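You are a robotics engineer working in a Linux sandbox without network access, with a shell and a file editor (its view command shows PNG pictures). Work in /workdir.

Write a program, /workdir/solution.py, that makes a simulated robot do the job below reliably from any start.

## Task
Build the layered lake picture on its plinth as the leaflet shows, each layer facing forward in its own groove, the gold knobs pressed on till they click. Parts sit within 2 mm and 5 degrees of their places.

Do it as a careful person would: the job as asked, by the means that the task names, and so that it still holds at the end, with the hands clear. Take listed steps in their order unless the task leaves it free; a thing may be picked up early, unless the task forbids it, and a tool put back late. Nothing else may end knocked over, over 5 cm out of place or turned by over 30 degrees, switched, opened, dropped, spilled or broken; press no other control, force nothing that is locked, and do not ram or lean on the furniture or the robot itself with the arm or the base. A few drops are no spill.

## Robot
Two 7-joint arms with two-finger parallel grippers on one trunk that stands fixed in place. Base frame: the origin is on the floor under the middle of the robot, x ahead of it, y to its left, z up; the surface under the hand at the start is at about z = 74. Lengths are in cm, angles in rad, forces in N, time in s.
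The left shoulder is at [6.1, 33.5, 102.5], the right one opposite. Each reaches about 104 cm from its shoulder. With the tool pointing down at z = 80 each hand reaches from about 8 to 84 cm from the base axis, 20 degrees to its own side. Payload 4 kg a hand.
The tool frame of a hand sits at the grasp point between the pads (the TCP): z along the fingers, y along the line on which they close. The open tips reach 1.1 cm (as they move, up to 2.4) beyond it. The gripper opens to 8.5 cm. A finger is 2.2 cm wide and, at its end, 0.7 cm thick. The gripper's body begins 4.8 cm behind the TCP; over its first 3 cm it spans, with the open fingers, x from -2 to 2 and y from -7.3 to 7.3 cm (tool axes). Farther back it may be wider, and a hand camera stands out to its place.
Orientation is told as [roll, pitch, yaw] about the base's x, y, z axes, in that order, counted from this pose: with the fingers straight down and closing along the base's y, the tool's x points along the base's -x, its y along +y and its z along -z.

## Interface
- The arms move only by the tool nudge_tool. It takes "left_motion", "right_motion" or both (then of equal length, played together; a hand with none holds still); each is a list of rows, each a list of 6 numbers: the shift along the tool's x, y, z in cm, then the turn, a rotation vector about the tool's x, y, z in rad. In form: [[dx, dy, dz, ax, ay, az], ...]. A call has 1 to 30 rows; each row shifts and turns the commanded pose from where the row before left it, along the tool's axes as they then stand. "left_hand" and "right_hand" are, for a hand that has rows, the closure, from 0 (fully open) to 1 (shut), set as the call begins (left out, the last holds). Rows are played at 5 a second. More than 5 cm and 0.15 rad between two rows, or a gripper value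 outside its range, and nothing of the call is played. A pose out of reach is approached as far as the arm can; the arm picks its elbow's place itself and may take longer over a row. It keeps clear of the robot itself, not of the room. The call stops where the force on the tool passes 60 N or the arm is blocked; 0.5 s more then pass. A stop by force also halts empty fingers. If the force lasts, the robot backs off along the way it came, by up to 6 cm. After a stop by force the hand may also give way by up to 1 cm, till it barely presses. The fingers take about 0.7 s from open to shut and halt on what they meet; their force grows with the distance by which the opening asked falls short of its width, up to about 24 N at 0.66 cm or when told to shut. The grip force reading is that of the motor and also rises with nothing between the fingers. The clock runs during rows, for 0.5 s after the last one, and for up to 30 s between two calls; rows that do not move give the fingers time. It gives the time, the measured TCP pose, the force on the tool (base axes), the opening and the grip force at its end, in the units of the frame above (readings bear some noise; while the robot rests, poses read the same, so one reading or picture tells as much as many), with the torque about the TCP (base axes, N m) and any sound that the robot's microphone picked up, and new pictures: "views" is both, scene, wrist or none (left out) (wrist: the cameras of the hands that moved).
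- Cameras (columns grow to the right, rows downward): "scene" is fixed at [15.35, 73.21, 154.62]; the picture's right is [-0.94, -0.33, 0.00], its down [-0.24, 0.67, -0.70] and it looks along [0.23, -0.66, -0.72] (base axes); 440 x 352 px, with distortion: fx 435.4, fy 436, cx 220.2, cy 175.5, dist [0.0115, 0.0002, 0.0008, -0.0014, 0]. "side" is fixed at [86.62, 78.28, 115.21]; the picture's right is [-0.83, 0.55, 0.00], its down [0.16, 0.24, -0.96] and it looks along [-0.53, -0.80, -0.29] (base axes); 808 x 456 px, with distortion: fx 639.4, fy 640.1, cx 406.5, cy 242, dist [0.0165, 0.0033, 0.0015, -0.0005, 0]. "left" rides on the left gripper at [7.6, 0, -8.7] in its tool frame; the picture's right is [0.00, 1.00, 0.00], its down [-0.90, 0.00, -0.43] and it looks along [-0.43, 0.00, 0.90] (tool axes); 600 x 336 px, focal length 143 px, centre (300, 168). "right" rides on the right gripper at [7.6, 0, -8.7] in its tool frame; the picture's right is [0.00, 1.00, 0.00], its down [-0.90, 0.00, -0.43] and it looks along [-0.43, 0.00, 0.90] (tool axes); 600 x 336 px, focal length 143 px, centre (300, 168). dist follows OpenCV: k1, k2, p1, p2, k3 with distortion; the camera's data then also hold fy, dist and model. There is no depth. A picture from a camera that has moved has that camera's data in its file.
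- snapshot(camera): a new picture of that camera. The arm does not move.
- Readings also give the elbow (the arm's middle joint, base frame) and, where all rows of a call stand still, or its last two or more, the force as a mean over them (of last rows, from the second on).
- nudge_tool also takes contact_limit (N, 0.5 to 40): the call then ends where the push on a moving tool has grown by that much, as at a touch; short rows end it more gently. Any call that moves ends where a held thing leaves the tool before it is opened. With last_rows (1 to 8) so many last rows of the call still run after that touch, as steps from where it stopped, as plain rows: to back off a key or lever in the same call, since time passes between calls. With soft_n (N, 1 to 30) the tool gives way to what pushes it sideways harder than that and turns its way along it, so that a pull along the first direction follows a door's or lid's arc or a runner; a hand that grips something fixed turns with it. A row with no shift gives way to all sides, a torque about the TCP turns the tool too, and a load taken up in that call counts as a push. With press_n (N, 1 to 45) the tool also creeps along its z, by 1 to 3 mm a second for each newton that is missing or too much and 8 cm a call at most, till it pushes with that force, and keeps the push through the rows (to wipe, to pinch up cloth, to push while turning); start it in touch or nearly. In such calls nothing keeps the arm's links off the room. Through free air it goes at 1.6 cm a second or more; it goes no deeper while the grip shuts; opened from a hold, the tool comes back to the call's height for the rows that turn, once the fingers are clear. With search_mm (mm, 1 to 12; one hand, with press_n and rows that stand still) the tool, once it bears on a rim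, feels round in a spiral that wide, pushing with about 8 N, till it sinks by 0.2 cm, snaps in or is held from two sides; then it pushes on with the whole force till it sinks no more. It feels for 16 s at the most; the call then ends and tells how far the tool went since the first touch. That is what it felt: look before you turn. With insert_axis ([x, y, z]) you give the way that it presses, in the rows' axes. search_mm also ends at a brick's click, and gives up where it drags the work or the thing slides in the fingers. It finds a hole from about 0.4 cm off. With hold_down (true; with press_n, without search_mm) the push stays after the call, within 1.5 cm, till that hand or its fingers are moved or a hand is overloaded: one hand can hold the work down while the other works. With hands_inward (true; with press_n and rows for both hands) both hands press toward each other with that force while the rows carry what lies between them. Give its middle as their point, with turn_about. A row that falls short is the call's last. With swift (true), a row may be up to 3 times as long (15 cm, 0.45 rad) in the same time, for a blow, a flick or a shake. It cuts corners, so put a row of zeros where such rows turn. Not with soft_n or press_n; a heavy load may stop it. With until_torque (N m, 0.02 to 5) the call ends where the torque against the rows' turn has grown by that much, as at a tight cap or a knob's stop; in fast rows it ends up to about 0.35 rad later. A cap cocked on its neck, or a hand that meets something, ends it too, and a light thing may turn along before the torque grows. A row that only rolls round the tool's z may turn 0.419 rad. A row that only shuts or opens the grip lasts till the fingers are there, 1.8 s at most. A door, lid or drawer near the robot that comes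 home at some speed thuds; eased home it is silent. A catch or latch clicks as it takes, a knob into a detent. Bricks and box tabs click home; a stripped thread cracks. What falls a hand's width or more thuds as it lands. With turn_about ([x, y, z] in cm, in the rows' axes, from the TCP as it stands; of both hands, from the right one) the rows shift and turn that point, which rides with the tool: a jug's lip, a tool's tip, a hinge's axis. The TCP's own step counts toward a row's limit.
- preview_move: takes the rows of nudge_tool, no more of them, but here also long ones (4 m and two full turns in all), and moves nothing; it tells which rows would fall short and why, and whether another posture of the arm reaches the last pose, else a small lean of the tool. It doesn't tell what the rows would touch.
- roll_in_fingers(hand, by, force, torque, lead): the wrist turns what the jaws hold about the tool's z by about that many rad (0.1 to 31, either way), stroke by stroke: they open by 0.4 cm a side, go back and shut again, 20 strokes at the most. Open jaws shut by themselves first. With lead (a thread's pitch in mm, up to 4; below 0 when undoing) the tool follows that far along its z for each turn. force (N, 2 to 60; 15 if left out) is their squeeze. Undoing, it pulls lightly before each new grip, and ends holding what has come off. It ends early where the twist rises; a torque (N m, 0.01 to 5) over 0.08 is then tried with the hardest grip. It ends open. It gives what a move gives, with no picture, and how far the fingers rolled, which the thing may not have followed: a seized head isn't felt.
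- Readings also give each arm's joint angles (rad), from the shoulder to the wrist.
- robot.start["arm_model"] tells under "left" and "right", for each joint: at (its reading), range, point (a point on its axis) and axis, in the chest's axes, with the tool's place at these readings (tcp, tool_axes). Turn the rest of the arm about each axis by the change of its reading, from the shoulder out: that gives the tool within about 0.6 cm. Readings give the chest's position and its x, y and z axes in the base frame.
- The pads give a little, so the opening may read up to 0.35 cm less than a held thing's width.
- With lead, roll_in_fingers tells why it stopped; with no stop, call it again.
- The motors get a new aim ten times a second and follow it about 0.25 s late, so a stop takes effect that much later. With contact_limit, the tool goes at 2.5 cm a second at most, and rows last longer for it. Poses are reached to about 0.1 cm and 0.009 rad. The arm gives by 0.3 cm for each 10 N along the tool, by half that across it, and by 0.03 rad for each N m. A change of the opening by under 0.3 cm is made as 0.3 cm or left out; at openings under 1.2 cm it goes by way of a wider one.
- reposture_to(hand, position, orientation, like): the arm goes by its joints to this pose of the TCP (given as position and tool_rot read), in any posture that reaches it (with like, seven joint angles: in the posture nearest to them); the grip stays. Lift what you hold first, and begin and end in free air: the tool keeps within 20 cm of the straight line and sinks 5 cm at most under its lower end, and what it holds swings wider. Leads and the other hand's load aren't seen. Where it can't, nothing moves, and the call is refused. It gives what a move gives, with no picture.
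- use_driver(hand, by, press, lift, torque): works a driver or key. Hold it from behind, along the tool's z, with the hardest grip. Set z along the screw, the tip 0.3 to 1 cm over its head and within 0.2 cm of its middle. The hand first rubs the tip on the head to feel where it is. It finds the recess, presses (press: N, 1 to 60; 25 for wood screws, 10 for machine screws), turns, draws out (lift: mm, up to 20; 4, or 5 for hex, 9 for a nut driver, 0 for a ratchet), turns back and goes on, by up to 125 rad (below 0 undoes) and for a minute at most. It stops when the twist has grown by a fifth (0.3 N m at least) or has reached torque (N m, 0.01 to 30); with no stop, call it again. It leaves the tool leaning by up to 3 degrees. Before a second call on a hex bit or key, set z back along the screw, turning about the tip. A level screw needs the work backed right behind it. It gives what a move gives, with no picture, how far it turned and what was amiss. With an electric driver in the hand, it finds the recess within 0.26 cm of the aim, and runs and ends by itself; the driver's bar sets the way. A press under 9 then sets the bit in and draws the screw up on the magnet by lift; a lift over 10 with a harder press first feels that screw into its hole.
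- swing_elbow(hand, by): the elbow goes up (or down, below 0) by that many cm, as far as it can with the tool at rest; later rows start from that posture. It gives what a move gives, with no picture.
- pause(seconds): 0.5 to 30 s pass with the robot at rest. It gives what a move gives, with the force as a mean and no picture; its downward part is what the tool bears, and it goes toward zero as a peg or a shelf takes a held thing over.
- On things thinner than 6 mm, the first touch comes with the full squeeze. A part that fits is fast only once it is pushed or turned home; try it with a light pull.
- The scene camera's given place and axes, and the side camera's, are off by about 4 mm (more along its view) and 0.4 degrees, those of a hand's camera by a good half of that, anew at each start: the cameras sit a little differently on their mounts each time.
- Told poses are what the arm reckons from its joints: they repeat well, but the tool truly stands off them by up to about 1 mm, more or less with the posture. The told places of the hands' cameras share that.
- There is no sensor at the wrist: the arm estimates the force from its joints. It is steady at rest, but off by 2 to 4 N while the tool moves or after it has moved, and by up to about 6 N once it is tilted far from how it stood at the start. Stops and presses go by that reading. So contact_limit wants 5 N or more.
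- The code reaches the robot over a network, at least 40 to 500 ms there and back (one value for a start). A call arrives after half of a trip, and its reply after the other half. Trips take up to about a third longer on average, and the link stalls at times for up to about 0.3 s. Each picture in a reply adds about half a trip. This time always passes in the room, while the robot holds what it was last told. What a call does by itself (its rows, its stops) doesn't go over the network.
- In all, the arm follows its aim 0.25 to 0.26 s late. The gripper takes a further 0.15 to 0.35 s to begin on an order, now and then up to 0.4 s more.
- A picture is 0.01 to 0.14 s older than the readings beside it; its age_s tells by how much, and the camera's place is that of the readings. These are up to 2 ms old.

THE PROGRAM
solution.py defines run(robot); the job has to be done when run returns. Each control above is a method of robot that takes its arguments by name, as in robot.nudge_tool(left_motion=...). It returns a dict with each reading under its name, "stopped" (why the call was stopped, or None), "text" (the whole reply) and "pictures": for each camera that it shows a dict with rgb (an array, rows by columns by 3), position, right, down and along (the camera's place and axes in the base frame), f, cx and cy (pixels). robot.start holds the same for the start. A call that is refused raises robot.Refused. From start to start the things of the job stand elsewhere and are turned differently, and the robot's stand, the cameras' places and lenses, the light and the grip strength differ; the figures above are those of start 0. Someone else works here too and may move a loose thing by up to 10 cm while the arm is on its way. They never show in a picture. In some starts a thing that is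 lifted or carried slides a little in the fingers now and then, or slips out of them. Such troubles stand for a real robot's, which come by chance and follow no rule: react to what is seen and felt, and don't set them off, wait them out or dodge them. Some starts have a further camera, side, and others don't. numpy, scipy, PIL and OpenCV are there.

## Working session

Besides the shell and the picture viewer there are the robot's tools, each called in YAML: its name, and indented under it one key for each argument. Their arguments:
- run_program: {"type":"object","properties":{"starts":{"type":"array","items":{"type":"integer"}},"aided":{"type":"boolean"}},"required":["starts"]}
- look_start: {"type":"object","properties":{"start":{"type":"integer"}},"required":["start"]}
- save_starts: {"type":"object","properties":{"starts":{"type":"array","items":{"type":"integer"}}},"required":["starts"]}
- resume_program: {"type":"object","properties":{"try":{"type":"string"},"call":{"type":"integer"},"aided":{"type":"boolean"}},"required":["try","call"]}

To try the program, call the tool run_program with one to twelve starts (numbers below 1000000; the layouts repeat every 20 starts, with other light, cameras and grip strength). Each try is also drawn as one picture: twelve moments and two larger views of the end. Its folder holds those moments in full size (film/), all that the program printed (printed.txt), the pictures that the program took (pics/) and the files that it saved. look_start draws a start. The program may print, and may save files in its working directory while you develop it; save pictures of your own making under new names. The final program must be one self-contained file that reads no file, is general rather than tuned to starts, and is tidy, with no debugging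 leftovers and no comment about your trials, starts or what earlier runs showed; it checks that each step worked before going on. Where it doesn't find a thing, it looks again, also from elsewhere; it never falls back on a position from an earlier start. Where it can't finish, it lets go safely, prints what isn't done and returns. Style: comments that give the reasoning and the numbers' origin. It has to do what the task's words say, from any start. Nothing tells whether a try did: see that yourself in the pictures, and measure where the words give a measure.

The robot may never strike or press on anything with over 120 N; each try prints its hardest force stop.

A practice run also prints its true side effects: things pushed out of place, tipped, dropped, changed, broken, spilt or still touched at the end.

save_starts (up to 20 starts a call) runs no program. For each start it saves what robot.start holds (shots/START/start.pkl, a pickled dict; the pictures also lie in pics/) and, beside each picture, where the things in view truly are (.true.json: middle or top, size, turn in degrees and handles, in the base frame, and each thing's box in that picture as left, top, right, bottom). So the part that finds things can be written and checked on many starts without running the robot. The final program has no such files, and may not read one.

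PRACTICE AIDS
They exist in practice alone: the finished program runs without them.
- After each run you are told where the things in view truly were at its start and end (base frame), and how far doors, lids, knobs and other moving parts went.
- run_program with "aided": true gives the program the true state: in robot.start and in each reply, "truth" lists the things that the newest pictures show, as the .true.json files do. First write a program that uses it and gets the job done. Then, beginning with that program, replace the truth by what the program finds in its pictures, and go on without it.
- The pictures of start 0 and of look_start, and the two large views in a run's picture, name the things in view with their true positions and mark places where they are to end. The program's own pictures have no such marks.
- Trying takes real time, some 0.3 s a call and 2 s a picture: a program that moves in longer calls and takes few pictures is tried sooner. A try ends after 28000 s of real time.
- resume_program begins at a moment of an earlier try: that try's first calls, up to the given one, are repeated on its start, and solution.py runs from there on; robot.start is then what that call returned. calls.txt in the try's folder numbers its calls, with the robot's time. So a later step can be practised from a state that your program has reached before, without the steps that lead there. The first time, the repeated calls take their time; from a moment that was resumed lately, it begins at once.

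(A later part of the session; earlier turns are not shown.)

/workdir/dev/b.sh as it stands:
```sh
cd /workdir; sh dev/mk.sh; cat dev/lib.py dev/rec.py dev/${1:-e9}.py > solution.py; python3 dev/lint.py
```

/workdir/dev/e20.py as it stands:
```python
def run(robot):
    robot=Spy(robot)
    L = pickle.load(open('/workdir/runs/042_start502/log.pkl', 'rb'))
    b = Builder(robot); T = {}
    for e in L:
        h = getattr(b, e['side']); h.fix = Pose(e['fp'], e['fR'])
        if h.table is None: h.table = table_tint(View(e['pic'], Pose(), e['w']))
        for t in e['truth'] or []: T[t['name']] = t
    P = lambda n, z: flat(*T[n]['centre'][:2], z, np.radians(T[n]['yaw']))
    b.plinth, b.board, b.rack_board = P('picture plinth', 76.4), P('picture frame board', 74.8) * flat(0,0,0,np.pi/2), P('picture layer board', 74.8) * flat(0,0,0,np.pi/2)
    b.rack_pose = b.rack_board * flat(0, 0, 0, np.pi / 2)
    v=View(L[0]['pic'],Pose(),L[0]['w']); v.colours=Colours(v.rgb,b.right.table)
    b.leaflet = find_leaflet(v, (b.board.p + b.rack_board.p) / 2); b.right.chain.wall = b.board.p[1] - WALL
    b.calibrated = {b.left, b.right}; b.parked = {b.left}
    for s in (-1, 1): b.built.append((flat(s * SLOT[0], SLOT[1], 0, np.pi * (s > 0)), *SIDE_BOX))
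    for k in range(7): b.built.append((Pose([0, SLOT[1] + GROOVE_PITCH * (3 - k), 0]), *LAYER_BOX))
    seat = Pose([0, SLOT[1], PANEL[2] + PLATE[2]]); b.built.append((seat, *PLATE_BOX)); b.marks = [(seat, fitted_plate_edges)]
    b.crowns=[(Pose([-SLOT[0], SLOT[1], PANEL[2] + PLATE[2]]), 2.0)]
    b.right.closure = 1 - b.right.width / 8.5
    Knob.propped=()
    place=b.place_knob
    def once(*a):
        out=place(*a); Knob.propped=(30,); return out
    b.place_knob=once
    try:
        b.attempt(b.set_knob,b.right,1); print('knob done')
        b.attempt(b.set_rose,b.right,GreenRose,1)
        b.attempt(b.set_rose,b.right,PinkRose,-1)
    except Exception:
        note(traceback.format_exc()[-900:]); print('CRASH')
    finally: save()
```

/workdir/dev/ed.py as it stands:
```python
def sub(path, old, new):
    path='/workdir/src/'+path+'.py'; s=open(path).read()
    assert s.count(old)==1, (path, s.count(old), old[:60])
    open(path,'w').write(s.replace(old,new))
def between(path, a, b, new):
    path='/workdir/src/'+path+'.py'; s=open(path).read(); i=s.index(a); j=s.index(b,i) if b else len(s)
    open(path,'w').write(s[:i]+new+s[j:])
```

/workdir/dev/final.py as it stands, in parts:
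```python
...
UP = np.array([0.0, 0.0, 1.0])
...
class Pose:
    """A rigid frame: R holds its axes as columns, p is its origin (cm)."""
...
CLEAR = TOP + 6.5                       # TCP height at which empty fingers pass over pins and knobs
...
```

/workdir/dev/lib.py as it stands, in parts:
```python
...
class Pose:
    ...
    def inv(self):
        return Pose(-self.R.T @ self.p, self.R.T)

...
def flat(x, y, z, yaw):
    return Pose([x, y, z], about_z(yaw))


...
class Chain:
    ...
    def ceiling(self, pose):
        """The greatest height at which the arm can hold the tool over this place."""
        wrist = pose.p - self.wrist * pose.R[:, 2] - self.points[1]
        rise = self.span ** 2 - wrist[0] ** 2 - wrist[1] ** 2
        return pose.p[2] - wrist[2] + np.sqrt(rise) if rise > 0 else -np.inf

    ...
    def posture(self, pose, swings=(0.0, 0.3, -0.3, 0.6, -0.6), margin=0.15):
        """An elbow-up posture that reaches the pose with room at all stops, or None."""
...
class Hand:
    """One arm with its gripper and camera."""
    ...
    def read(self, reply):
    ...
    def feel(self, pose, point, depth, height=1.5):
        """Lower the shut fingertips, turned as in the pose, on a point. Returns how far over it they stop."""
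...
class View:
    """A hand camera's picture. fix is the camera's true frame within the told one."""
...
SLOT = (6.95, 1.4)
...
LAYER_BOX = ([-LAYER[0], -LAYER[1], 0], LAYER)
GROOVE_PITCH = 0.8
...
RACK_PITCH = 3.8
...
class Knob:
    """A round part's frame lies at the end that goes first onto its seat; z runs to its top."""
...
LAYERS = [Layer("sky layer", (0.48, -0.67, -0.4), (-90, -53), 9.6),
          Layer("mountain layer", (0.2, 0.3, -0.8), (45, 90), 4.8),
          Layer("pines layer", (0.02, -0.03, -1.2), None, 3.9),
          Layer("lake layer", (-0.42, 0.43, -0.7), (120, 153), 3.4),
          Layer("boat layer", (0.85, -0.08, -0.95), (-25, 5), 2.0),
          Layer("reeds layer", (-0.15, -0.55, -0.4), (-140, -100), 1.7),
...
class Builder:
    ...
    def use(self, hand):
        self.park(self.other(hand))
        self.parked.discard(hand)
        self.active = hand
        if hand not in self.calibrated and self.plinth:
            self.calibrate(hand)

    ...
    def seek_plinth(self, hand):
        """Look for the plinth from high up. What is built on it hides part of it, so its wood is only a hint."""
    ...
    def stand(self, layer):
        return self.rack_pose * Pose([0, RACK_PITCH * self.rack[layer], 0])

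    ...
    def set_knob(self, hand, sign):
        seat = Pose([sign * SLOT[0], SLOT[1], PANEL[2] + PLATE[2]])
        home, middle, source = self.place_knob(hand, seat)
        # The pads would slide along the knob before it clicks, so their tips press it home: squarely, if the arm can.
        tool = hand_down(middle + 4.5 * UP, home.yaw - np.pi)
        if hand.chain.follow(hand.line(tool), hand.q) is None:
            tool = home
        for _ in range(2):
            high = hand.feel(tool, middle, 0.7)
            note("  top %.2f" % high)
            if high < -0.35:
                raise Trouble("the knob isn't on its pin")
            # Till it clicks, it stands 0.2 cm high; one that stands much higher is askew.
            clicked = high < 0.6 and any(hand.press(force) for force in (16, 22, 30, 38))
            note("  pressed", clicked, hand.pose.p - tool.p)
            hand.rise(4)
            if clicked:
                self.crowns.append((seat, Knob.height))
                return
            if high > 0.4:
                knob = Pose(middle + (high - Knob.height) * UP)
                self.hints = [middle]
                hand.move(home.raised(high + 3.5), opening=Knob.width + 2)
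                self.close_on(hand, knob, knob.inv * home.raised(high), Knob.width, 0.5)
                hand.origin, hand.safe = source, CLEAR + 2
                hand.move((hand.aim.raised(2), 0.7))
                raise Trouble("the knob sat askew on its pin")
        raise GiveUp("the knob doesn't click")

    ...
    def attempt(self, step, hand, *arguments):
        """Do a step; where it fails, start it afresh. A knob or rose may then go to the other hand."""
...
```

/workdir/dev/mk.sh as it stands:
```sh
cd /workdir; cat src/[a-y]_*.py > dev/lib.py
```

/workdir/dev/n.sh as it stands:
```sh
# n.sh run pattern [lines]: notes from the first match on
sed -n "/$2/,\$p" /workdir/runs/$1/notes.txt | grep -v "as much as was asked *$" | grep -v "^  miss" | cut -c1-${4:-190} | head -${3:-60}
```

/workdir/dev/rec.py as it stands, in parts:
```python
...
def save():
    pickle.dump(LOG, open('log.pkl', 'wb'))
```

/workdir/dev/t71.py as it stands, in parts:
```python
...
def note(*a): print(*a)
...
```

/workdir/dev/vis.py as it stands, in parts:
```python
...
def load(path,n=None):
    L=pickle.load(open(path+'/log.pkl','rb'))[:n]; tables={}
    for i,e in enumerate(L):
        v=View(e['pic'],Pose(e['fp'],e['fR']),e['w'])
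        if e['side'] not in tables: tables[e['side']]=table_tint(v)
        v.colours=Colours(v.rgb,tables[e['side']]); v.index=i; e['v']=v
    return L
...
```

```bash
cd /workdir; sh dev/n.sh 043_start502 "== set_knob" 70 170 | grep -v "^   #\|  plinth\|  plate"; grep -c miss runs/043_start502/notes.txt
```

```text
== set_knob [1] right 0 t676
  small gold knob 3 [ 39.53 -30.73  75.88] [0. 0. 1.] cost 1.11 lead 0.17
  small gold knob 6 [ 39.53 -30.73  75.97] [0. 0. 1.] cost 1.23 lead 0.18
  way None [42.26  8.99 86.9 ] lean 0 pick 0 put 0 False [-0.4   0.    1.62]
  before grip [ 0.06 -0.07 -0.04]
  gripped 1.87 39 N [-0.03  0.03 -0.02]
  ~true in hand 8 gold knob [-0.43  0.04  1.23] tilt 30
  ~true in hand 9 gold knob [-0.53  0.04  1.18] tilt 30
  rim -0.06
!! set_knob the knob doesn't go on its pin 189 
  ~true in hand 10 gold knob [-0.53  0.02  1.11] tilt 31
== set_knob [1] right 196 t975
  small gold knob 14 [ 39.49 -30.73  75.89] [-0.63 -0.78  0.  ] cost 1.37 lead 0.08
  small gold knob 17 [ 39.51 -30.65  75.97] [0. 0. 1.] cost 1.36 lead 0.08
  way None [42.34  9.16 86.9 ] lean 0 pick 0 put 0 False [-0.8   0.    1.62]
  before grip [-0.05 -0.19  0.07]
  gripped 1.84 39 N [ 0.01 -0.01 -0.01]
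  ~true in hand 19 gold knob [-0.72  0.08  1.15] tilt 33
  ~true in hand 20 gold knob [-0.83  0.05  1.19] tilt 33
  rim -0.23
!! set_knob the knob doesn't go on its pin 385 
  ~true in hand 21 gold knob [-0.98 -0.1   0.73] tilt 33
== set_knob [1] right 392 t1272
  small gold knob 25 [ 40.24 -30.54  75.71] [0.99 0.1  0.  ] cost 0.60 lead 0.34
  way right [ 43.3  -24.9   74.85] lean 45 pick 45 put 45 False [-0.    0.    2.37]
  before grip [ 0.01 -0.02 -0.02]
  gripped 1.87 38 N [-0.08  0.01 -0.03]
  ~true in hand 27 gold knob [-0.05  0.05  2.31] tilt 88
  small gold knob 30 [ 43.27 -24.81  75.74] [0. 0. 1.] cost 0.62 lead 0.74
  way None [42.39  9.13 86.9 ] lean 0 pick 0 put 0 False [0.   0.   1.62]
  before grip [-0.02 -0.07 -0.04]
  gripped 1.84 39 N [-0.03  0.03  0.08]
  ~true in hand 32 gold knob [0.14 0.01 1.48] tilt 0
  ~true in hand 33 gold knob [0.11 0.07 1.35] tilt 0
  rim -0.09
  fed [-0.11  0.    0.  ] [-0.01  0.06  0.19] 0.82 0.81
  top 0.17
  pressed True [ 0.15  0.29 -2.08]
== set_rose ['green rose', 1] right 442 t1354
  small green rose 36 [ 40.37 -18.28  75.98] [-0. -1.  0.] cost 0.45 lead 2.56
  way None [44.59  3.67 75.65] lean 45 pick 45 put 45 False [0.   0.   2.21]
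  before grip [-0.1   0.07  0.16]
  gripped 2.04 25 N [-0.01 -0.01 -0.04]
  ~true in hand 38 pegged paper rose [-0.52  0.05  2.75] tilt 90
  ~true in hand 39 pegged paper rose [-0.42 -0.15  2.99] tilt 3
  front 39 [-0.    0.1   0.01] -0.2982341084290557 [0.02 0.02] 58 75
  rim 0.06
  search [ 0.42 -0.55  0.16] 1.20 0.76
  rose top 0.08
== set_rose ['pink rose', -1] right 475 t1431
  small pink rose 42 [ 32.34 -30.52  75.97] [0. 0. 1.] cost 1.15 lead 1.73
  way None [39.56 -2.52 75.65] lean 22 pick 22 put 23 True [0.   0.   1.61]
  before grip [0.01 0.02 0.02]
  gripped 2.28 19 N [ 0.02 -0.08  0.03]
  ~true in hand 44 pegged paper rose [0.34 0.02 2.27] tilt 3
  ~true in hand 45 pegged paper rose [0.34 0.04 2.44] tilt 5
  front 45 [-0.   -0.01 -0.03] -0.009214360307343229 [0.02 0.02] 78 92
  rim 0.18
  fed [0. 0. 0.] [-0.    0.02  0.77] 0.71 0.88
162
```

```bash
cd /workdir; python3 - <<'E'
s=open('dev/e20.py').read()
a=s.index("    Knob.propped=()"); b=s.index("    try:")
s=s[:a]+'''    feel=b.right.feel
    def once(*a):
        b.right.feel=feel; return feel(*a)+0.5
    b.right.feel=once
'''+s[b:]
s=s.replace("        b.attempt(b.set_rose,b.right,GreenRose,1)\n        b.attempt(b.set_rose,b.right,PinkRose,-1)\n","")
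open('dev/e21.py','w').write(s)
E
sh dev/b.sh e21
```

```text
never used: ['TRUTH', 'build', 'os', 'run', 'truth']
unused in cue {'view'}
```

resume_program:
  try: "042_start502"
  call: 378
  aided: true

```text
start 502: the program ran to its end; ended at 849 s after 95 calls; force stops 0; side effects: none; picture: runs/044_start502/film.png
truly, at the start (base frame, cm): picture plinth middle [39.2, 2.7, 75.2], turned 53.0 degrees; grooved frame side middle [51.5, -16.2, 81.5], turned -90.0 degrees; grooved frame side middle [51.5, -23.2, 81.5], turned -90.0 degrees; window mount middle [34.7, 27.9, 79.6], turned -88.0 degrees; reeds layer middle [42.3, 28.2, 79.6], turned -88.0 degrees; boat layer middle [49.9, 28.6, 79.6], turned -88.0 degrees; lake layer middle [30.9, 27.8, 79.6], turned -88.0 degrees; pines layer middle [53.7, 28.7, 79.6], turned -88.0 degrees; mountain layer middle [38.5, 28.1, 79.6], turned -88.0 degrees; sky layer middle [46.1, 28.4, 79.6], turned -88.0 degrees; open top plate middle [44.0, -31.3, 75.9], turned 0.0 degrees; pegged paper rose middle [32.3, -30.6, 76.1], turned 161.0 degrees; pegged paper rose middle [40.3, -16.7, 76.4], turned 44.0 degrees; gold knob middle [27.5, -25.5, 74.9], turned -102.0 degrees; gold knob middle [36.2, -9.6, 74.9], turned 178.0 degrees; picture frame board middle [44.0, -23.5, 75.2], turned -90.0 degrees
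truly, at the end (base frame, cm): picture plinth middle [39.2, 2.6, 75.2], turned 53.0 degrees; grooved frame side middle [42.2, 8.8, 81.5], turned -127.0 degrees; grooved frame side middle [34.1, -1.9, 81.5], turned 53.0 degrees; window mount middle [40.1, 2.1, 81.2], turned 53.0 degrees; reeds layer middle [39.4, 2.6, 81.2], turned 53.0 degrees; boat layer middle [38.8, 3.1, 81.2], turned 53.0 degrees; lake layer middle [38.2, 3.5, 81.2], turned 53.0 degrees; pines layer middle [37.5, 4.0, 81.2], turned 53.0 degrees; mountain layer middle [36.9, 4.5, 81.2], turned 53.0 degrees; sky layer middle [36.2, 5.0, 81.2], turned 53.0 degrees; open top plate middle [38.1, 3.4, 86.5], turned 53.0 degrees; pegged paper rose middle [32.3, -30.6, 76.1], turned 161.0 degrees; pegged paper rose middle [40.3, -18.3, 76.0], turned 0.0 degrees; gold knob middle [42.3, 9.0, 87.9], turned -15.0 degrees; gold knob middle [33.9, -2.1, 87.9], turned -112.0 degrees; picture layer board middle [42.3, 28.2, 75.0], turned -88.0 degrees
Trying again: the knob sat askew on its pin.
knob done
```

```bash
cd /workdir; sh dev/n.sh 044_start502 "== set_knob" 70 170 | grep -v "^   #\|  plinth\|  plate"
```

```text
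== set_knob [1] right 0 t676
  small gold knob 3 [ 39.51 -30.71  76.01] [ 0.5  -0.05  0.87] cost 0.61 lead 0.69
  way right [ 43.   -25.5   74.85] lean 8 pick 22 put 8 False [-0.4   0.    1.77]
  before grip [ 0.02 -0.06 -0.03]
  gripped 1.87 40 N [-0.01 -0.03  0.02]
  ~true in hand 5 gold knob [-0.41  0.04  1.62] tilt 26
  small gold knob 8 [ 43.07 -25.48  75.8 ] [0. 0. 1.] cost 0.65 lead 0.71
  way None [42.26  8.99 86.9 ] lean 0 pick 0 put 0 False [0.   0.   1.62]
  before grip [-0.02  0.05 -0.03]
  gripped 1.87 39 N [-0.06 -0.02 -0.02]
  ~true in hand 10 gold knob [-0.04 -0.06  1.54] tilt 0
  ~true in hand 11 gold knob [ 0.   -0.1   1.51] tilt 0
  rim -0.01
  fed [-0.11  0.    0.  ] [ 0.17 -0.14  0.2 ] 0.89 0.89
  top 0.67
  pressed False [-0.01  0.08 -1.93]
  gripped 1.87 39 N [-0.03  0.04 -0.12]
  ~true in hand 12 gold knob [-0.01 -0.15  2.11] tilt 0
!! set_knob the knob sat askew on its pin 52 
  ~true in hand 13 gold knob [-0.02 -0.12  2.1 ] tilt 0
== set_knob [1] right 59 t794
  not gold knob [42.44  9.   88.9 ] 0 False
  small gold knob 20 [ 43.18 -25.52  75.72] [0. 0. 1.] cost 0.67 lead 0.64
  way None [42.28  9.13 86.9 ] lean 0 pick 0 put 0 False [0.   0.   1.62]
  before grip [ 0.04 -0.04 -0.01]
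  gripped 1.87 39 N [ 0.04 -0.01  0.04]
  ~true in hand 22 gold knob [-0.16  0.09  1.48] tilt 0
  ~true in hand 23 gold knob [-0.22 -0.03  1.51] tilt 0
  rim -0.04
  fed [0. 0. 0.] [ 0.03 -0.06  0.29] 0.77 0.86
  top 0.19
  pressed True [ 0.19  0.29 -2.07]
```

```bash
cd /workdir; cat > /tmp/e.py <<'E'
exec(open('/workdir/dev/ed.py').read())
sub('o_small','''                knob = Pose(middle + (high - Knob.height) * UP)
                self.hints = [middle]
''','''                knob, self.hints = Pose(middle + (high - Knob.height) * UP), [middle]
''')
sub('o_small','''                hand.origin, hand.safe = source, CLEAR + 2
''','''                hand.origin, hand.safe, self.hints = source, CLEAR + 2, []
''')
E
python3 /tmp/e.py; python3 dev/fin.py; python3 dev/lint.py dev/final.py; awk '{printf "%s:%s ", $1, substr($4,1,4)}' runs/041_start502/calls.txt | sed 's/:nudg/n/g; s/:snap/S/g' | cut -c1-3800; echo; ls runs/041_start502/pics/*.png | wc -l
```

```text
2762 lines; long: []
never used: ['run']
unused in cue {'view'}
1n 2n 3S 4n 5S 6n 7S 8n 9S 10n 11S 12n 13S 14n 15S 16n 17n 18n 19S 20n 21n 22S 23n 24n 25n 26n 27n 28n 29n 30n 31n 32n 33n 34S 35n 36S 37n 38S 39n 40S 41n 42n 43n 44S 45n 46n 47S 48n 49n 50n 51n 52n 53n 54n 55n 56n 57n 58n 59S 60n 61n 62n 63S 64n 65S 66n 67S 68n 69S 70n 71S 72n 73S 74n 75n 76n 77S 78n 79n 80n 81S 82n 83n 84n 85n 86n 87n 88n 89n 90S 91n 92S 93n 94n 95n 96S 97n 98n 99S 100n 101n 102n 103n 104n 105n 106n 107n 108S 109n 110S 111n 112n 113n 114S 115n 116n 117:paus 118n 119n 120S 121n 122S 123n 124S 125n 126S 127n 128S 129n 130S 131n 132S 133n 134S 135n 136S 137n 138n 139n 140S 141n 142n 143n 144n 145n 146n 147n 148n 149n 150n 151n 152n 153S 154n 155S 156n 157S 158n 159S 160n 161S 162n 163S 164n 165S 166n 167S 168n 169n 170S 171n 172S 173n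 174S 175n 176S 177n 178S 179n 180S 181n 182S 183n 184S 185n 186n 187S 188n 189S 190n 191S 192n 193S 194n 195S 196n 197S 198n 199S 200n 201S 202n 203n 204S 205:swin 206n 207S 208n 209S 210n 211S 212n 213S 214n 215S 216n 217S 218n 219S 220n 221n 222S 223n 224S 225n 226S 227n 228S 229n 230S 231n 232S 233:swin 234n 235S 236n 237S 238n 239S 240n 241S 242n 243S 244n 245n 246n 247S 248n 249n 250:repo 251n 252n 253S 254n 255S 256n 257n 258n 259S 260n 261n 262n 263n 264n 265n 266n 267n 268n 269n 270n 271n 272n 273n 274n 275n 276n 277n 278n 279n 280n 281n 282n 283n 284n 285n 286n 287n 288S 289n 290S 291n 292S 293n 294S 295n 296n 297S 298n 299S 300n 301S 302n 303S 304n 305S 306n 307S 308n 309S 310n 311n 312n 313n 314S 315n 316n 317:repo 318n 319n 320S 321n 322S 323n 324S 325n 326n 327n 328S 329n 330n 331n 332n 333n 334n 335:repo 336n 337S 338n 339n 340n 341n 342n 343n 344n 345n 346S 347n 348S 349n 350n 351n 352S 353n 354n 355S 356n 357n 358n 359n 360n 361n 362n 363n 364S 365n 366S 367n 368n 369n 370S 371n 372n 373n 374S 375n 376n 377n 378n 379n 380n 381n 382n 383S 384n 385S 386n 387n 388n 389S 390n 391n 392S 393n 394n 395n 396n 397n 398n 399n 400n 401S 402n 403S 404n 405n 406n 407S 408n 409n 410n 411S 412n 413n 414n 415n 416n 417n 418n 419n 420S 421n 422n 423S 424n 425S 426n 427S 428n 429n 430n 431S 432n 433n 434S 435n 436n 437n 438n 439n 440n 441n 442S 443n 444S 445n 446S 447n 448S 449n 450S 451n 452S 453n 454S 455n 456S 457n 458n 459S 460n 461n 462n 463S 464n 465n 466n 467n 468n 469n 470S 471n 472S 473n 474S 475n 476S 477n 478n 479n 480S 481n 482n 483n 484n 485n 486n 487S 488n 489S 490n 491S 492n 493S 494n 495n 496n 497S 498n 499n 500S 501n 502n 503n 504n 505n 506n 507n 508n 509n 510n 511n 512n 513n 514n 515n 516S 517n 518S 519n 520S 521n 522S 523n 524n 525n 526S 527n 528n 529:repo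 530n 531n 532n 533n 534n 535S 536n 537S 538n 539S 540n 541S 542n 543n 544n 545S 546n 547n 548:repo 549n 550n 551n 552n 553n 554S 555n 556S 557n 558S 559n 560S 561n 562n 563n 564S 565n 566n 567S 568n 569n 570n 571n 572n 573n 574n 575n 576n 577n 578n 579n 580n 581S 582n 583S 584n 585S 586n 587S 588n 589n 590n 591n 592n 593n 594S 595n 596n 597n 598S 599n 600n 601n 602n 603n 604n 605n 606n 607n 608n 609n 610n 611n 612S 613n 614S 615n 616S 617n 618S 619n 620n 621n 622n 623n 624n 625S 626n 627n 628S 629n 630n 631n 632n 633n 634n 635n 636n 637n 638n 639n 640n 

180
```

View /workdir/runs/041_start502/film.png

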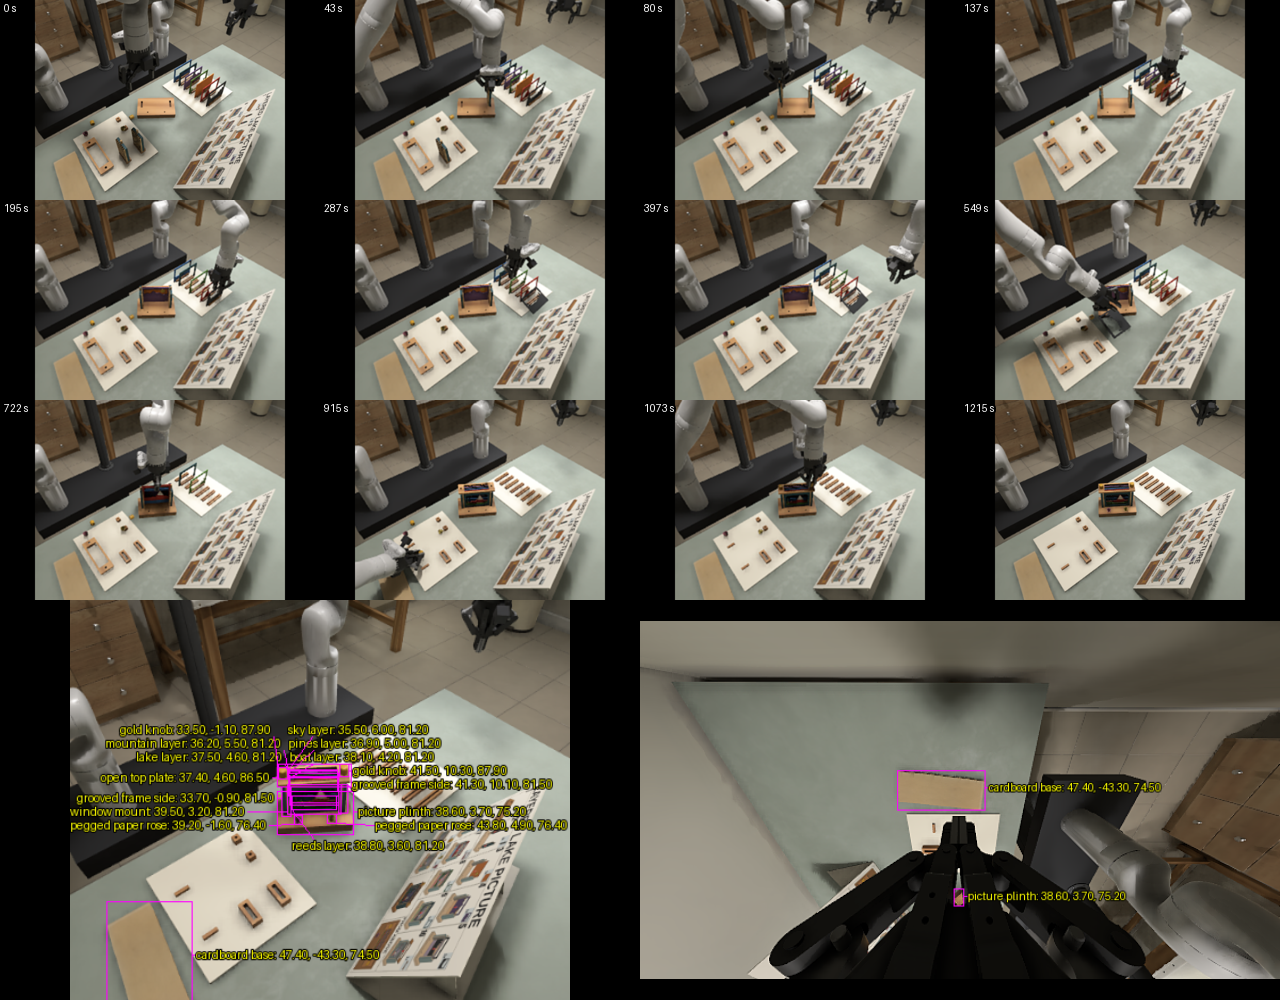

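```bash
cd /workdir; sed -n 1,94p src/b_arm.py; ls shots | head -30 | tr '\n' ' '; python3 - <<'E'
import json,numpy as np,os
for n in (114,120,122,124,126,128,130,132,134,136,140,153,155,167,170,184,187,201,204,207,219,222,243,247):
    for s in ('left','right'):
        f=f'/workdir/runs/041_start502/pics/{n:03d}_{s}.json'
        if os.path.exists(f): d=json.load(open(f)); print(n,s,np.round(d['position'],1),np.round(d['along'],2))
E
```

```text
# ---------------------------------------------------------------- arms

class Chain:
    """Kinematics of one arm, from the model given with the start."""

    def __init__(self, start, side):
        model = start["arm_model"][side]
        chest = Pose(start["chest position"], np.array(start["chest axes"]).T)
        self.q0 = np.array(model["at"])
        self.limits = np.array(model["range"])
        self.points = chest(model["point"])
        self.axes = np.array([unit(chest.R @ a) for a in model["axis"]])
        axes = Rotation.from_matrix(np.array(model["tool_axes"]).T).as_matrix()
        self.tool = chest * Pose(model["tcp"], axes)
        self.wrist = np.linalg.norm(self.tool.p - self.points[5])
        # Shoulder to wrist, with the elbow still bent by half a radian.
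        self.span = 0.968 * np.linalg.norm(np.diff(self.points[1::2], axis=0), axis=1).sum()
        self.wall = -np.inf           # the y of a wall on the robot's right

    def ceiling(self, pose):
        """The greatest height at which the arm can hold the tool over this place."""
        wrist = pose.p - self.wrist * pose.R[:, 2] - self.points[1]
        rise = self.span ** 2 - wrist[0] ** 2 - wrist[1] ** 2
        return pose.p[2] - wrist[2] + np.sqrt(rise) if rise > 0 else -np.inf

    def forward(self, q):
        R, t, points, axes = np.eye(3), np.zeros(3), [], []
        for point, axis, angle in zip(self.points, self.axes, q - self.q0):
            points.append(R @ point + t)
            axes.append(R @ axis)
            step = turn(axis * angle)
            t = t + R @ (point - step @ point)
            R = R @ step
        return Pose(t, R) * self.tool, np.array(points), np.array(axes)

    def error(self, pose, q):
        """The way from the tool to the pose, and the Jacobian; 30 cm count as one radian."""
        now, points, axes = self.forward(q)
        error = np.r_[(pose.p - now.p) / 30, cv2.Rodrigues(pose.R @ now.R.T)[0].ravel()]
        return error, np.vstack([np.cross(axes, now.p - points).T / 30, axes.T])

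    def solve(self, pose, q):
        """Newton steps from q; the third joint (the elbow's swing) stays as it is."""
        q = np.array(q, float)
        for _ in range(30):
            error, J = self.error(pose, q)
            if np.linalg.norm(error) < 5e-4:
                return q
            J[:, 2] = 0
            step = np.linalg.solve(J.T @ J + 1e-4 * np.eye(7), J.T @ error)
            q += step * min(1.0, 0.6 / np.abs(step).max())
        return None

    def follow(self, poses, q):
        """The joints after these poses, moving as little as they can, as rows move them.

        None if a joint comes near its stop or the arm nearly stretches or straightens its wrist.
        """
        q = np.array(q, float)
        least = min(0.12, self.room(q) - 0.01)
        for pose in poses:
            for _ in range(2):
                error, J = self.error(pose, q)
                q += J.T @ np.linalg.solve(J @ J.T + 1e-4 * np.eye(6), error)
            if np.linalg.norm(error) > 0.03 or self.room(q) < least or q[3] < 0.3:
                return None
        return q if self.off_wall(q) else None

    def off_wall(self, q):
        """Whether the elbow, some 5 cm thick, keeps clear of the wall."""
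        return self.forward(q)[1][3, 1] > self.wall + 8

    def room(self, q):
        """Least distance of a joint from its stop (rad). The elbow needs far less: the pose fixes its bend."""
        return np.minimum(q - self.limits[:, 0], (self.limits[:, 1] - q) * [1, 1, 1, 6, 1, 1, 1]).min()

    def posture(self, pose, swings=(0.0, 0.3, -0.3, 0.6, -0.6), margin=0.15):
        """An elbow-up posture that reaches the pose with room at all stops, or None."""
        wrist = pose.p - self.wrist * pose.R[:, 2] - self.points[0]
        heading = np.arctan2(wrist[1], wrist[0])
        roll = (heading - pose.yaw) * self.axes[0][2]
        for swing in swings:
            q = self.solve(pose, [heading * self.axes[0][2], 0.6, swing, 1.5, 0, 1.1, -roll])
            if q is not None and self.room(wrap(q)) > margin and q[5] > 0.15 and abs(q[4]) < 2.0 and self.off_wall(q):
                return wrap(q)
        return None


class Hand:
    """One arm with its gripper and camera."""

    def __init__(self, robot, side):
0 1 10 11 12 13 14 15 16 17 18 19 2 3 4 5 6 7 8 9 114 left [ 38.5  27.6 100. ] [-0.02  0.43 -0.9 ]
140 left [53.3 36.1 92.7] [ 0.02 -0.43 -0.9 ]
153 left [ 64.6  28.6 108.3] [ 0.    0.43 -0.9 ]
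201 left [ 43.2  28.2 103.2] [ 0.    0.43 -0.9 ]
207 left [ 54.2  17.  108.2] [-0.43  0.   -0.9 ]
222 left [ 65.5  28.1 103.2] [-0.    0.43 -0.9 ]
247 left [ 54.3  39.2 108.1] [-0.43 -0.   -0.9 ]
```

```bash
cd /workdir; python3 - <<'E'
s=open('dev/e20.py').read()
a=s.index("    for k in range(7): b.built")
s=s[:a]+'''    b.marks=[(p,top_edges) for p,*_ in b.built]
    for k in range(2): b.built.append((Pose([0, SLOT[1] + GROOVE_PITCH * (3 - k), 0]), *LAYER_BOX))
    T0={}
    for e in L[::-1]:
        for t in e['truth'] or []: T0[t['name']] = t
    b.rack_pose=flat(*T0['reeds layer']['centre'][:2],74.8,np.radians(T0['reeds layer']['yaw']))
    b.rack={l:int(round(b.rack_pose.inv(T0[l.name]['centre'])[1]/RACK_PITCH)) for l in LAYERS[2:]}; note(b.rack.values())
    b.parked={b.right}; b.left.closure = 1 - b.left.width / 8.5
    trav=Hand.travel
    def travel(self,goal,height=0.0,opening=None):
        try: return trav(self,goal,height,opening)
        except Awkward:
            note('   NO WAY',self.side,sys._getframe(1).f_code.co_name,goal.p,goal.R[:,2],goal.R[:,0],height,self.q,self.chain.posture(goal),self.chain.ceiling(goal))
            NO.append(dict(side=self.side,gp=goal.p,gR=goal.R,h=height,q=self.q,ap=self.aim.p,aR=self.aim.R,start={k:robot.start[k] for k in ('arm_model','chest position','chest axes')})); pickle.dump(NO,open('no.pkl','wb'))
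            raise
    Hand.travel=travel; NO=[]
    first=[1]
    def set_layer(hand,kind):
        if first: first.pop(); b.last,b.astray=b.stand(kind),True; b.use(hand); b.seek_plinth(hand)
        b.set_layer(hand,kind)
    try:
        b.attempt(set_layer,b.left,LAYERS[2]); print('done')
    except Exception:
        note(traceback.format_exc()[-900:]); print('CRASH')
    finally: save()
'''
s=s.replace("    b = Builder(robot); T = {}","    for k in ('arm_model',): robot.start.setdefault(k,pickle.load(open('/workdir/shots/2/start.pkl','rb'))[k])\n    b = Builder(robot); T = {}")
open('dev/e22.py','w').write(s)
E
sh dev/b.sh e22
```

```text
never used: ['TRUTH', 'build', 'os', 'run', 'truth']
unused in cue {'view'}
```

resume_program:
  try: "041_start502"
  call: 152
  aided: true

```text
start 502: the program ran to its end; ended at 783 s after 275 calls; force stops 0; side effects: none; picture: runs/045_start502/film.png
truly, at the start (base frame, cm): picture plinth middle [39.2, 2.7, 75.2], turned 53.0 degrees; grooved frame side middle [51.5, -16.2, 81.5], turned -90.0 degrees; grooved frame side middle [51.5, -23.2, 81.5], turned -90.0 degrees; window mount middle [34.7, 27.9, 79.6], turned -88.0 degrees; reeds layer middle [42.3, 28.2, 79.6], turned -88.0 degrees; boat layer middle [49.9, 28.6, 79.6], turned -88.0 degrees; lake layer middle [30.9, 27.8, 79.6], turned -88.0 degrees; pines layer middle [53.7, 28.7, 79.6], turned -88.0 degrees; mountain layer middle [38.5, 28.1, 79.6], turned -88.0 degrees; sky layer middle [46.1, 28.4, 79.6], turned -88.0 degrees; open top plate middle [44.0, -31.3, 75.9], turned 0.0 degrees; pegged paper rose middle [32.3, -30.6, 76.1], turned 161.0 degrees; pegged paper rose middle [40.3, -16.7, 76.4], turned 44.0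 degrees; gold knob middle [27.5, -25.5, 74.9], turned -102.0 degrees; gold knob middle [36.2, -9.6, 74.9], turned 178.0 degrees; picture frame board middle [44.0, -23.5, 75.2], turned -90.0 degrees
truly, at the end (base frame, cm): picture plinth middle [38.7, 3.4, 75.2], turned 57.0 degrees; grooved frame side middle [41.2, 9.8, 81.5], turned -123.0 degrees; grooved frame side middle [33.9, -1.5, 81.5], turned 58.0 degrees; window mount middle [34.7, 27.9, 79.6], turned -88.0 degrees; reeds layer middle [42.3, 28.2, 79.6], turned -88.0 degrees; boat layer middle [49.4, 28.6, 79.6], turned -88.0 degrees; lake layer middle [30.9, 27.8, 79.6], turned -88.0 degrees; pines layer middle [36.9, 4.7, 81.2], turned 57.0 degrees; mountain layer middle [36.2, 5.0, 81.2], turned 57.0 degrees; sky layer middle [35.5, 5.5, 81.2], turned 57.0 degrees; open top plate middle [44.0, -31.3, 75.9], turned 0.0 degrees; pegged paper rose middle [32.3, -30.6, 76.1], turned 161.0 degrees; pegged paper rose middle [40.3, -16.7, 76.4], turned 44.0 degrees; gold knob middle [27.5, -25.5, 74.9], turned -102.0 degrees; gold knob middle [36.2, -9.6, 74.9], turned 178.0 degrees; picture layer board middle [42.3, 28.2, 75.0], turned -88.0 degrees
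Trying again: out of the left hand's reach.
Trying again: the fingers closed to 0.00 cm, not 0.97.
Trying again: the fingers closed to 0.00 cm, not 0.97.
Trying again: the fingers closed to 0.00 cm, not 0.97.
Trying again: the fingers closed to 0.00 cm, not 0.97.
Trying again: out of the right hand's reach.
done
```

```bash
cd /workdir; sh dev/n.sh 045_start502 "== set_layer" 70 260 | grep -v "^   #\|  plinth\|  plate\|give"
```

```text
== set_layer ['pines layer'] left 0 t273
  sought plinth [38.5  3.6 76.4]
  sought pines layer 4 [54.93 28.15 76.2 ] tilt 63 cost 0.09
  sought pines layer 4 [55.01 28.1  76.22] tilt 64 cost 0.09
  found 8 [54.84 28.14 75.97] tilt 68 yaw -88 374 440
  plan cost 61.6 left [5.96 1.95 6.78] [ 0. -1.  0.] 0.97 tilt 22 1
   NO WAY left take_up [56.82 27.26 85.92] [-0.38 -0.01 -0.92] [-0.92 -0.03  0.38] 100.7 [ 0.04  0.77  0.19  1.03 -0.13  1.35  1.7 ] [-0.04  0.97 -0.3   1.03  0.16  1.55  2.89] 107.41278775182036
!! set_layer out of the left hand's reach 18 
== set_layer ['pines layer'] left 20 t307
  sought pines layer 4 [54.97 28.23 75.93] tilt 65 cost 0.07
  sought pines layer 4 [55.05 28.18 76.14] tilt 63 cost 0.09
  found 17 [54.85 28.13 75.99] tilt 68 yaw -88 380 440
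  plan cost 70.5 left [-5.96  2.19  7.24] [ 0.   -0.9  -0.43] 0.97 tilt 3 5
  near 3 20 [ 0.03 -0.79 -0.29] [-0.19  0.1  -0.19] [0.01 0.03 0.01] 252 263
  gripped 0.00 31 N [-0.01 -0.   -0.04]
!! set_layer the fingers closed to 0.00 cm, not 0.97 47 
== set_layer ['pines layer'] left 49 t354
  sought pines layer 4 [55.08 28.14 75.93] tilt 65 cost 0.07
  sought pines layer 4 [55.01 28.34 76.14] tilt 64 cost 0.08
  found 29 [54.97 28.29 75.94] tilt 68 yaw -88 377 440
  plan cost 66.8 left [5.96 2.19 6.67] [ 0.   -0.9  -0.43] 0.97 tilt 4 2
  near 3 32 [-0.01 -0.11  0.  ] [-0.02 -0.02  0.34] [0.01 0.03 0.01] 229 248
  gripped 0.00 31 N [ 0.03 -0.02  0.07]
!! set_layer the fingers closed to 0.00 cm, not 0.97 76 
== set_layer ['pines layer'] left 78 t398
  sought pines layer 4 [55.07 28.07 76.03] tilt 65 cost 0.07
  sought pines layer 4 [55.04 27.98 76.31] tilt 65 cost 0.09
  found 41 [54.94 28.09 75.92] tilt 69 yaw -86 371 440
  plan cost 73.4 left [-5.96  1.95  7.35] [ 0. -1.  0.] 0.97 tilt 21 1
  near 2 43 [-0.01  0.2   0.24] [ 2.16  0.46 -1.09] [0.02 0.04 0.02] 141 159
  gripped 0.00 31 N [-0.02 -0.07 -0.  ]
!! set_layer the fingers closed to 0.00 cm, not 0.97 106 
== set_layer ['pines layer'] left 108 t454
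   before swing [ 0.53  1.08  1.41  1.21 -0.85  1.85 -2.54]
  sought pines layer 4 [55.13 28.44 76.21] tilt 66 cost 0.08
  sought pines layer 4 [55.08 28.5  76.28] tilt 66 cost 0.09
  found 52 [54.97 28.6  75.9 ] tilt 69 yaw -86 366 440
  plan cost 83.5 left [5.96 1.95 5.62] [ 0. -1.  0.] 0.97 tilt 21 1
  near 3 55 [0.04 0.13 0.15] [ 0.98 -0.41  0.4 ] [0.02 0.03 0.02] 190 204
  gripped 0.00 29 N [ 0.    0.02 -0.46]
!! set_layer the fingers closed to 0.00 cm, not 0.97 139 
== set_layer ['pines layer'] left 141 t514
  sought pines layer 4 [55.06 28.27 76.14] tilt 65 cost 0.08
  sought pines layer 4 [55.03 28.39 76.32] tilt 65 cost 0.09
  found 64 [54.9  28.37 75.99] tilt 69 yaw -84 376 440
  plan cost 94.0 left [5.96 2.19 7.82] [ 0.   -0.9  -0.43] 0.97 tilt 5 2
  near 3 67 [ 0.02 -0.06 -0.1 ] [-0.28 -0.11  0.19] [0.02 0.03 0.05] 127 135
  gripped 0.85 39 N [0.02 0.02 0.02]
  ~true in hand 68 pines layer [-1.9   6.15  3.19] tilt 71
  near 2 70 [ 0.13  0.47 -0.17] [ 1.35 -0.15 -0.16] [0.06 0.01 0.04] 174 191
  gripped 0.27 33 N [ 0.   -0.02  0.01]
  ~true in hand 71 pines layer [ 1.16 -0.06  4.7 ] tilt 38
   NO WAY right reach [44.44 -1.58 99.35] [ 0.24  0.36 -0.9 ] [-0.49 -0.76 -0.43] 104.7 [ 0.34  0.13 -0.07  1.6  -0.46  1.01  2.69] [ 0.57  0.24  0.    1.87 -0.31  0.64 -2.51] 135.25955367515922
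!! set_layer out of the right hand's reach 186 
  ~true in hand 72 pines layer [ 1.14 -0.16  4.65] tilt 38
   NO WAY right recover [52.87  2.5  87.65] [ 0.24  0.36 -0.9 ] [-0.49 -0.76 -0.43] 104.7 [ 0.34  0.13 -0.07  1.6  -0.46  1.01  2.69] [ 0.55  0.6   0.    1.74 -0.46  0.44 -2.31] 128.46250454132988
== set_layer ['pines layer'] left 205 t667
  sought pines layer 4 [45.46 -4.54 75.65] tilt 95 cost 0.04
  sought pines layer 4 [45.46 -4.51 75.39] tilt 98 cost 0.01
  found 80 [45.47 -4.34 75.7 ] tilt 96 yaw 1 397 440
  plan cost 27.4 right [5.96 1.95 7.35] [ 0. -1.  0.] 0.97 tilt 11 0
  near 3 83 [ 0.13 -0.86  0.08] [-0.28 -0.16 -0.05] [0.02 0.04 0.01] 253 330
  gripped 0.85 39 N [ 0.05  0.   -0.43]
  ~true in hand 84 pines layer [ 2.44 -6.04  2.22] tilt 96
  near 3 87 [ 0.13  0.25 -0.24] [ 0.35  0.01 -0.18] [0.03 0.01 0.03] 151 263
```

```bash
cd /workdir; sed -n '/def others/,/^class Side/p' src/g_fallen.py | head -40; sed -n '/^def grips_at/,/^def \|^class /p' src/g_fallen.py; grep -n "^SLACK\|^BACK" src/*.py; cat > dev/t123.py <<'E'
import pickle
exec(open('/workdir/dev/lib.py').read())
np.set_printoptions(suppress=True,precision=2,linewidth=200)
L=pickle.load(open('runs/045_start502/log.pkl','rb'))
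ims=[]
for i in (8,17,20,21,29,32,33,43,44,55,56,67,68):
    e=L[i]; v=View(e['pic'],Pose(e['fp'],e['fR']),e['w']); t=[t for t in e['truth'] if 'pines' in t['name']]
    print(i,e['tag'][:22],v.tool.p,v.tool.R[:,2],t and (t[0]['centre'],t[0]['tilt'],t[0]['yaw'],t[0]['foot_top_z'],v.tool.inv(t[0]['centre'])))
    if i in (20,21,32,33): ims.append(v.rgb)
cv2.imwrite('/tmp/m.png',np.uint8(np.vstack([np.hstack(ims[:2]),np.hstack(ims[2:])]))[:,:,::-1])
E
python3 dev/t123.py; sed -n '/near 3 20/,/== set/p;/near 2 70/,/== set/p' runs/045_start502/notes.txt | cut -c1-250
```

```text
    def others(self, _):
        grips = []
        for z in (1.5, 3.5, 5.5):
            for sign in (-1, 1):
                middle = np.array([RIB / 2, 0, z])
                grips += grips_at(middle + 0.7 * sign * X, -sign * X, Y, 6.0, 1.3, (0, -0.5, 0.5))
                grips += grips_at(middle + PANEL[1] * sign * Y, -sign * Y, X, 1.4, 2.5, (0, -0.5, 0.5))
        return grips


class Layer(Big):
    box, rise = LAYER_BOX, PANEL[2] + 3.5
    # The top bar sits deep in the pads. A lean serves where the rack is too near for the elbow;
    # a shift toward the camera's side, or a shallow hold, where something is in the way.
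    usual = [Grip(hand_down([-shift * np.cos(yaw), 0, LAYER[2] - depth], yaw, lean) * Pose([0, 0, -finger_reach(0)]),
                  2 * LAYER[1], flaw)
             for lean, depth, shift, flaw in ((0, 2.8, 0, 0), (0.45, 2.1, 0, 0), (0, 2.8, 3, 12), (0, 1.5, 0, 15))
             for yaw in (0, np.pi)]

    def __init__(self, name, colour, hues, band):
        """colour is its tint against the table's; up to the height band it is solid."""
        self.name, self.colour, self.hues, self.band = name, colour, hues, band
        self.inner = np.r_[border(self.box, -0.4), [[x, 0, band - 0.5] for x in range(-4, 5, 2)]]
        self.outer = np.array([*border(self.box, 0.4), *([x, 0, 8] for x in range(-4, 5, 2) if band < 8)])

    def unlike(self, seen):
        """How far a tint is from its own; lightness counts less, as it depends on the shade."""
        return np.linalg.norm((seen - self.colour) * [1, 1, 0.3], axis=-1)

    def cue(self, view):
        """Its own colour, so that a bar's inner edge isn't taken for the outer one."""
        return lambda rgb: -self.unlike(tint(rgb) - view.colours.base)

    def mask(self, colours):
        if self.hues:
            return colours.dyed(*self.hues, 0.27)
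        # Grey, and darker than what lies either side of it; a shadow is wider.
        return ((colours.strength < 0.2)
                & (colours.light < np.minimum(ndimage.grey_closing(colours.light, 35) - 0.35, -0.3)))

def grips_at(point, inward, closing, width, depth, slants, flaw=0.0):
    """Grips over an edge: the pads' leading corner passes the point by depth."""
    return [Grip(Pose(point + (depth - 1.1 * abs(np.sin(slant))) * inward,
                      np.c_[np.cross(y, inward), y, inward] @ turn([0, slant, 0]))
                 * Pose([0, 0, -finger_reach(width)]), width, flaw + 15 + 4 * abs(slant))
            for y in (closing, -closing) for slant in slants]


class Big:
src/g_fallen.py:6:BACK = Pose([0, 0, -8])         # from a grip to the place from which the hand looks at it
src/g_fallen.py:7:SLACK = 0.5                     # by so much the ground may stop the fingertips short of a grip
8 look_down<seek [65.88 35.67 94.57] [-0.  0. -1.] ([54.9, 28.3, 76.0], 67, -88.0, [74.0, 78.0], array([ 7.4 , 10.93, 18.59]))
17 look_down<seek [65.93 35.83 94.36] [-0.  0. -1.] ([54.9, 28.3, 76.0], 67, -88.0, [74.0, 78.0], array([ 7.54, 10.97, 18.4 ]))
20 take_up<rescue [52.75 34.06 86.85] [ 0.06  0.   -1.  ] ([54.9, 28.3, 76.0], 67, -88.0, [74.0, 78.0], array([ 1.25,  5.81, 10.97]))
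21 attempt<run [52.89 34.01 83.8 ] [ 0.06 -0.   -1.  ] ([55.0, 28.4, 75.9], 68, -88.0, [74.0, 77.9], array([1.47, 5.65, 8.02]))
29 look_down<seek [66.09 35.74 94.38] [-0.  0. -1.] ([55.0, 28.4, 75.9], 68, -88.0, [74.0, 77.9], array([ 7.31, 11.08, 18.49]))
32 take_up<rescue [53.62 22.34 86.64] [ 0.07 -0.   -1.  ] ([55.0, 28.4, 75.9], 68, -88.0, [74.0, 77.9], array([ 0.79, -6.06, 10.79]))
33 attempt<run [53.82 22.43 83.66] [ 0.07 -0.   -1.  ] ([55.0, 28.2, 76.0], 69, -86.0, [74.0, 77.9], array([ 0.8 , -5.77,  7.71]))
43 take_up<rescue [55.69 33.99 86.21] [-0.35 -0.01 -0.94] ([55.0, 28.2, 76.0], 69, -86.0, [74.0, 77.9], array([-2.54, -5.84,  9.88]))
44 attempt<run [54.14 33.77 83.61] [-0.32  0.01 -0.95] ([55.0, 28.7, 75.9], 69, -86.0, [74.0, 77.9], array([-2.89, -5.34,  7.  ]))
55 take_up<rescue [58.16 22.79 85.42] [-0.36 -0.02 -0.93] ([55.0, 28.7, 75.9], 69, -86.0, [74.0, 77.9], array([-0.85,  6.04,  9.92]))
56 attempt<run [56.78 22.81 82.77] [-0.34 -0.03 -0.94] ([54.9, 28.5, 76.0], 69, -84.0, [74.0, 78.0], array([-0.87,  5.84,  6.85]))
67 take_up<rescue [52.81 21.96 86.98] [ 0.09  0.03 -1.  ] ([54.9, 28.5, 76.0], 69, -84.0, [74.0, 78.0], array([-1.75,  6.07, 11.3 ]))
68 close_on<take_up [53.48 22.2  78.89] [ 0.08  0.03 -1.  ] ([55.0, 28.6, 76.0], 71, -85.0, [74.1, 77.8], array([-1.9 ,  6.15,  3.19]))
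  near 3 20 [ 0.03 -0.79 -0.29] [-0.19  0.1  -0.19] [0.01 0.03 0.01] 252 263
  gripped 0.00 31 N [-0.01 -0.   -0.04]
!! set_layer the fingers closed to 0.00 cm, not 0.97 47 
== set_layer ['pines layer'] left 49 t354
  near 2 70 [ 0.13  0.47 -0.17] [ 1.35 -0.15 -0.16] [0.06 0.01 0.04] 174 191
  gripped 0.27 33 N [ 0.   -0.02  0.01]
  ~true in hand 71 pines layer [ 1.16 -0.06  4.7 ] tilt 38
   NO WAY right reach [44.44 -1.58 99.35] [ 0.24  0.36 -0.9 ] [-0.49 -0.76 -0.43] 104.7 [ 0.34  0.13 -0.07  1.6  -0.46  1.01  2.69] [ 0.57  0.24  0.    1.87 -0.31  0.64 -2.51] 135.25955367515922
!! set_layer out of the right hand's reach 186 
  ~true in hand 72 pines layer [ 1.14 -0.16  4.65] tilt 38
   NO WAY right recover [52.87  2.5  87.65] [ 0.24  0.36 -0.9 ] [-0.49 -0.76 -0.43] 104.7 [ 0.34  0.13 -0.07  1.6  -0.46  1.01  2.69] [ 0.55  0.6   0.    1.74 -0.46  0.44 -2.31] 128.46250454132988
   #202 t663 nudge r {'contact_limit': 5} [46.16 -3.99 83.88] F [ 1.5 -0.6  2. ] w 0.27 stopped in row 4 (right hand): the force on the tool changed by as much as was asked 
== set_layer ['pines layer'] left 205 t667
```

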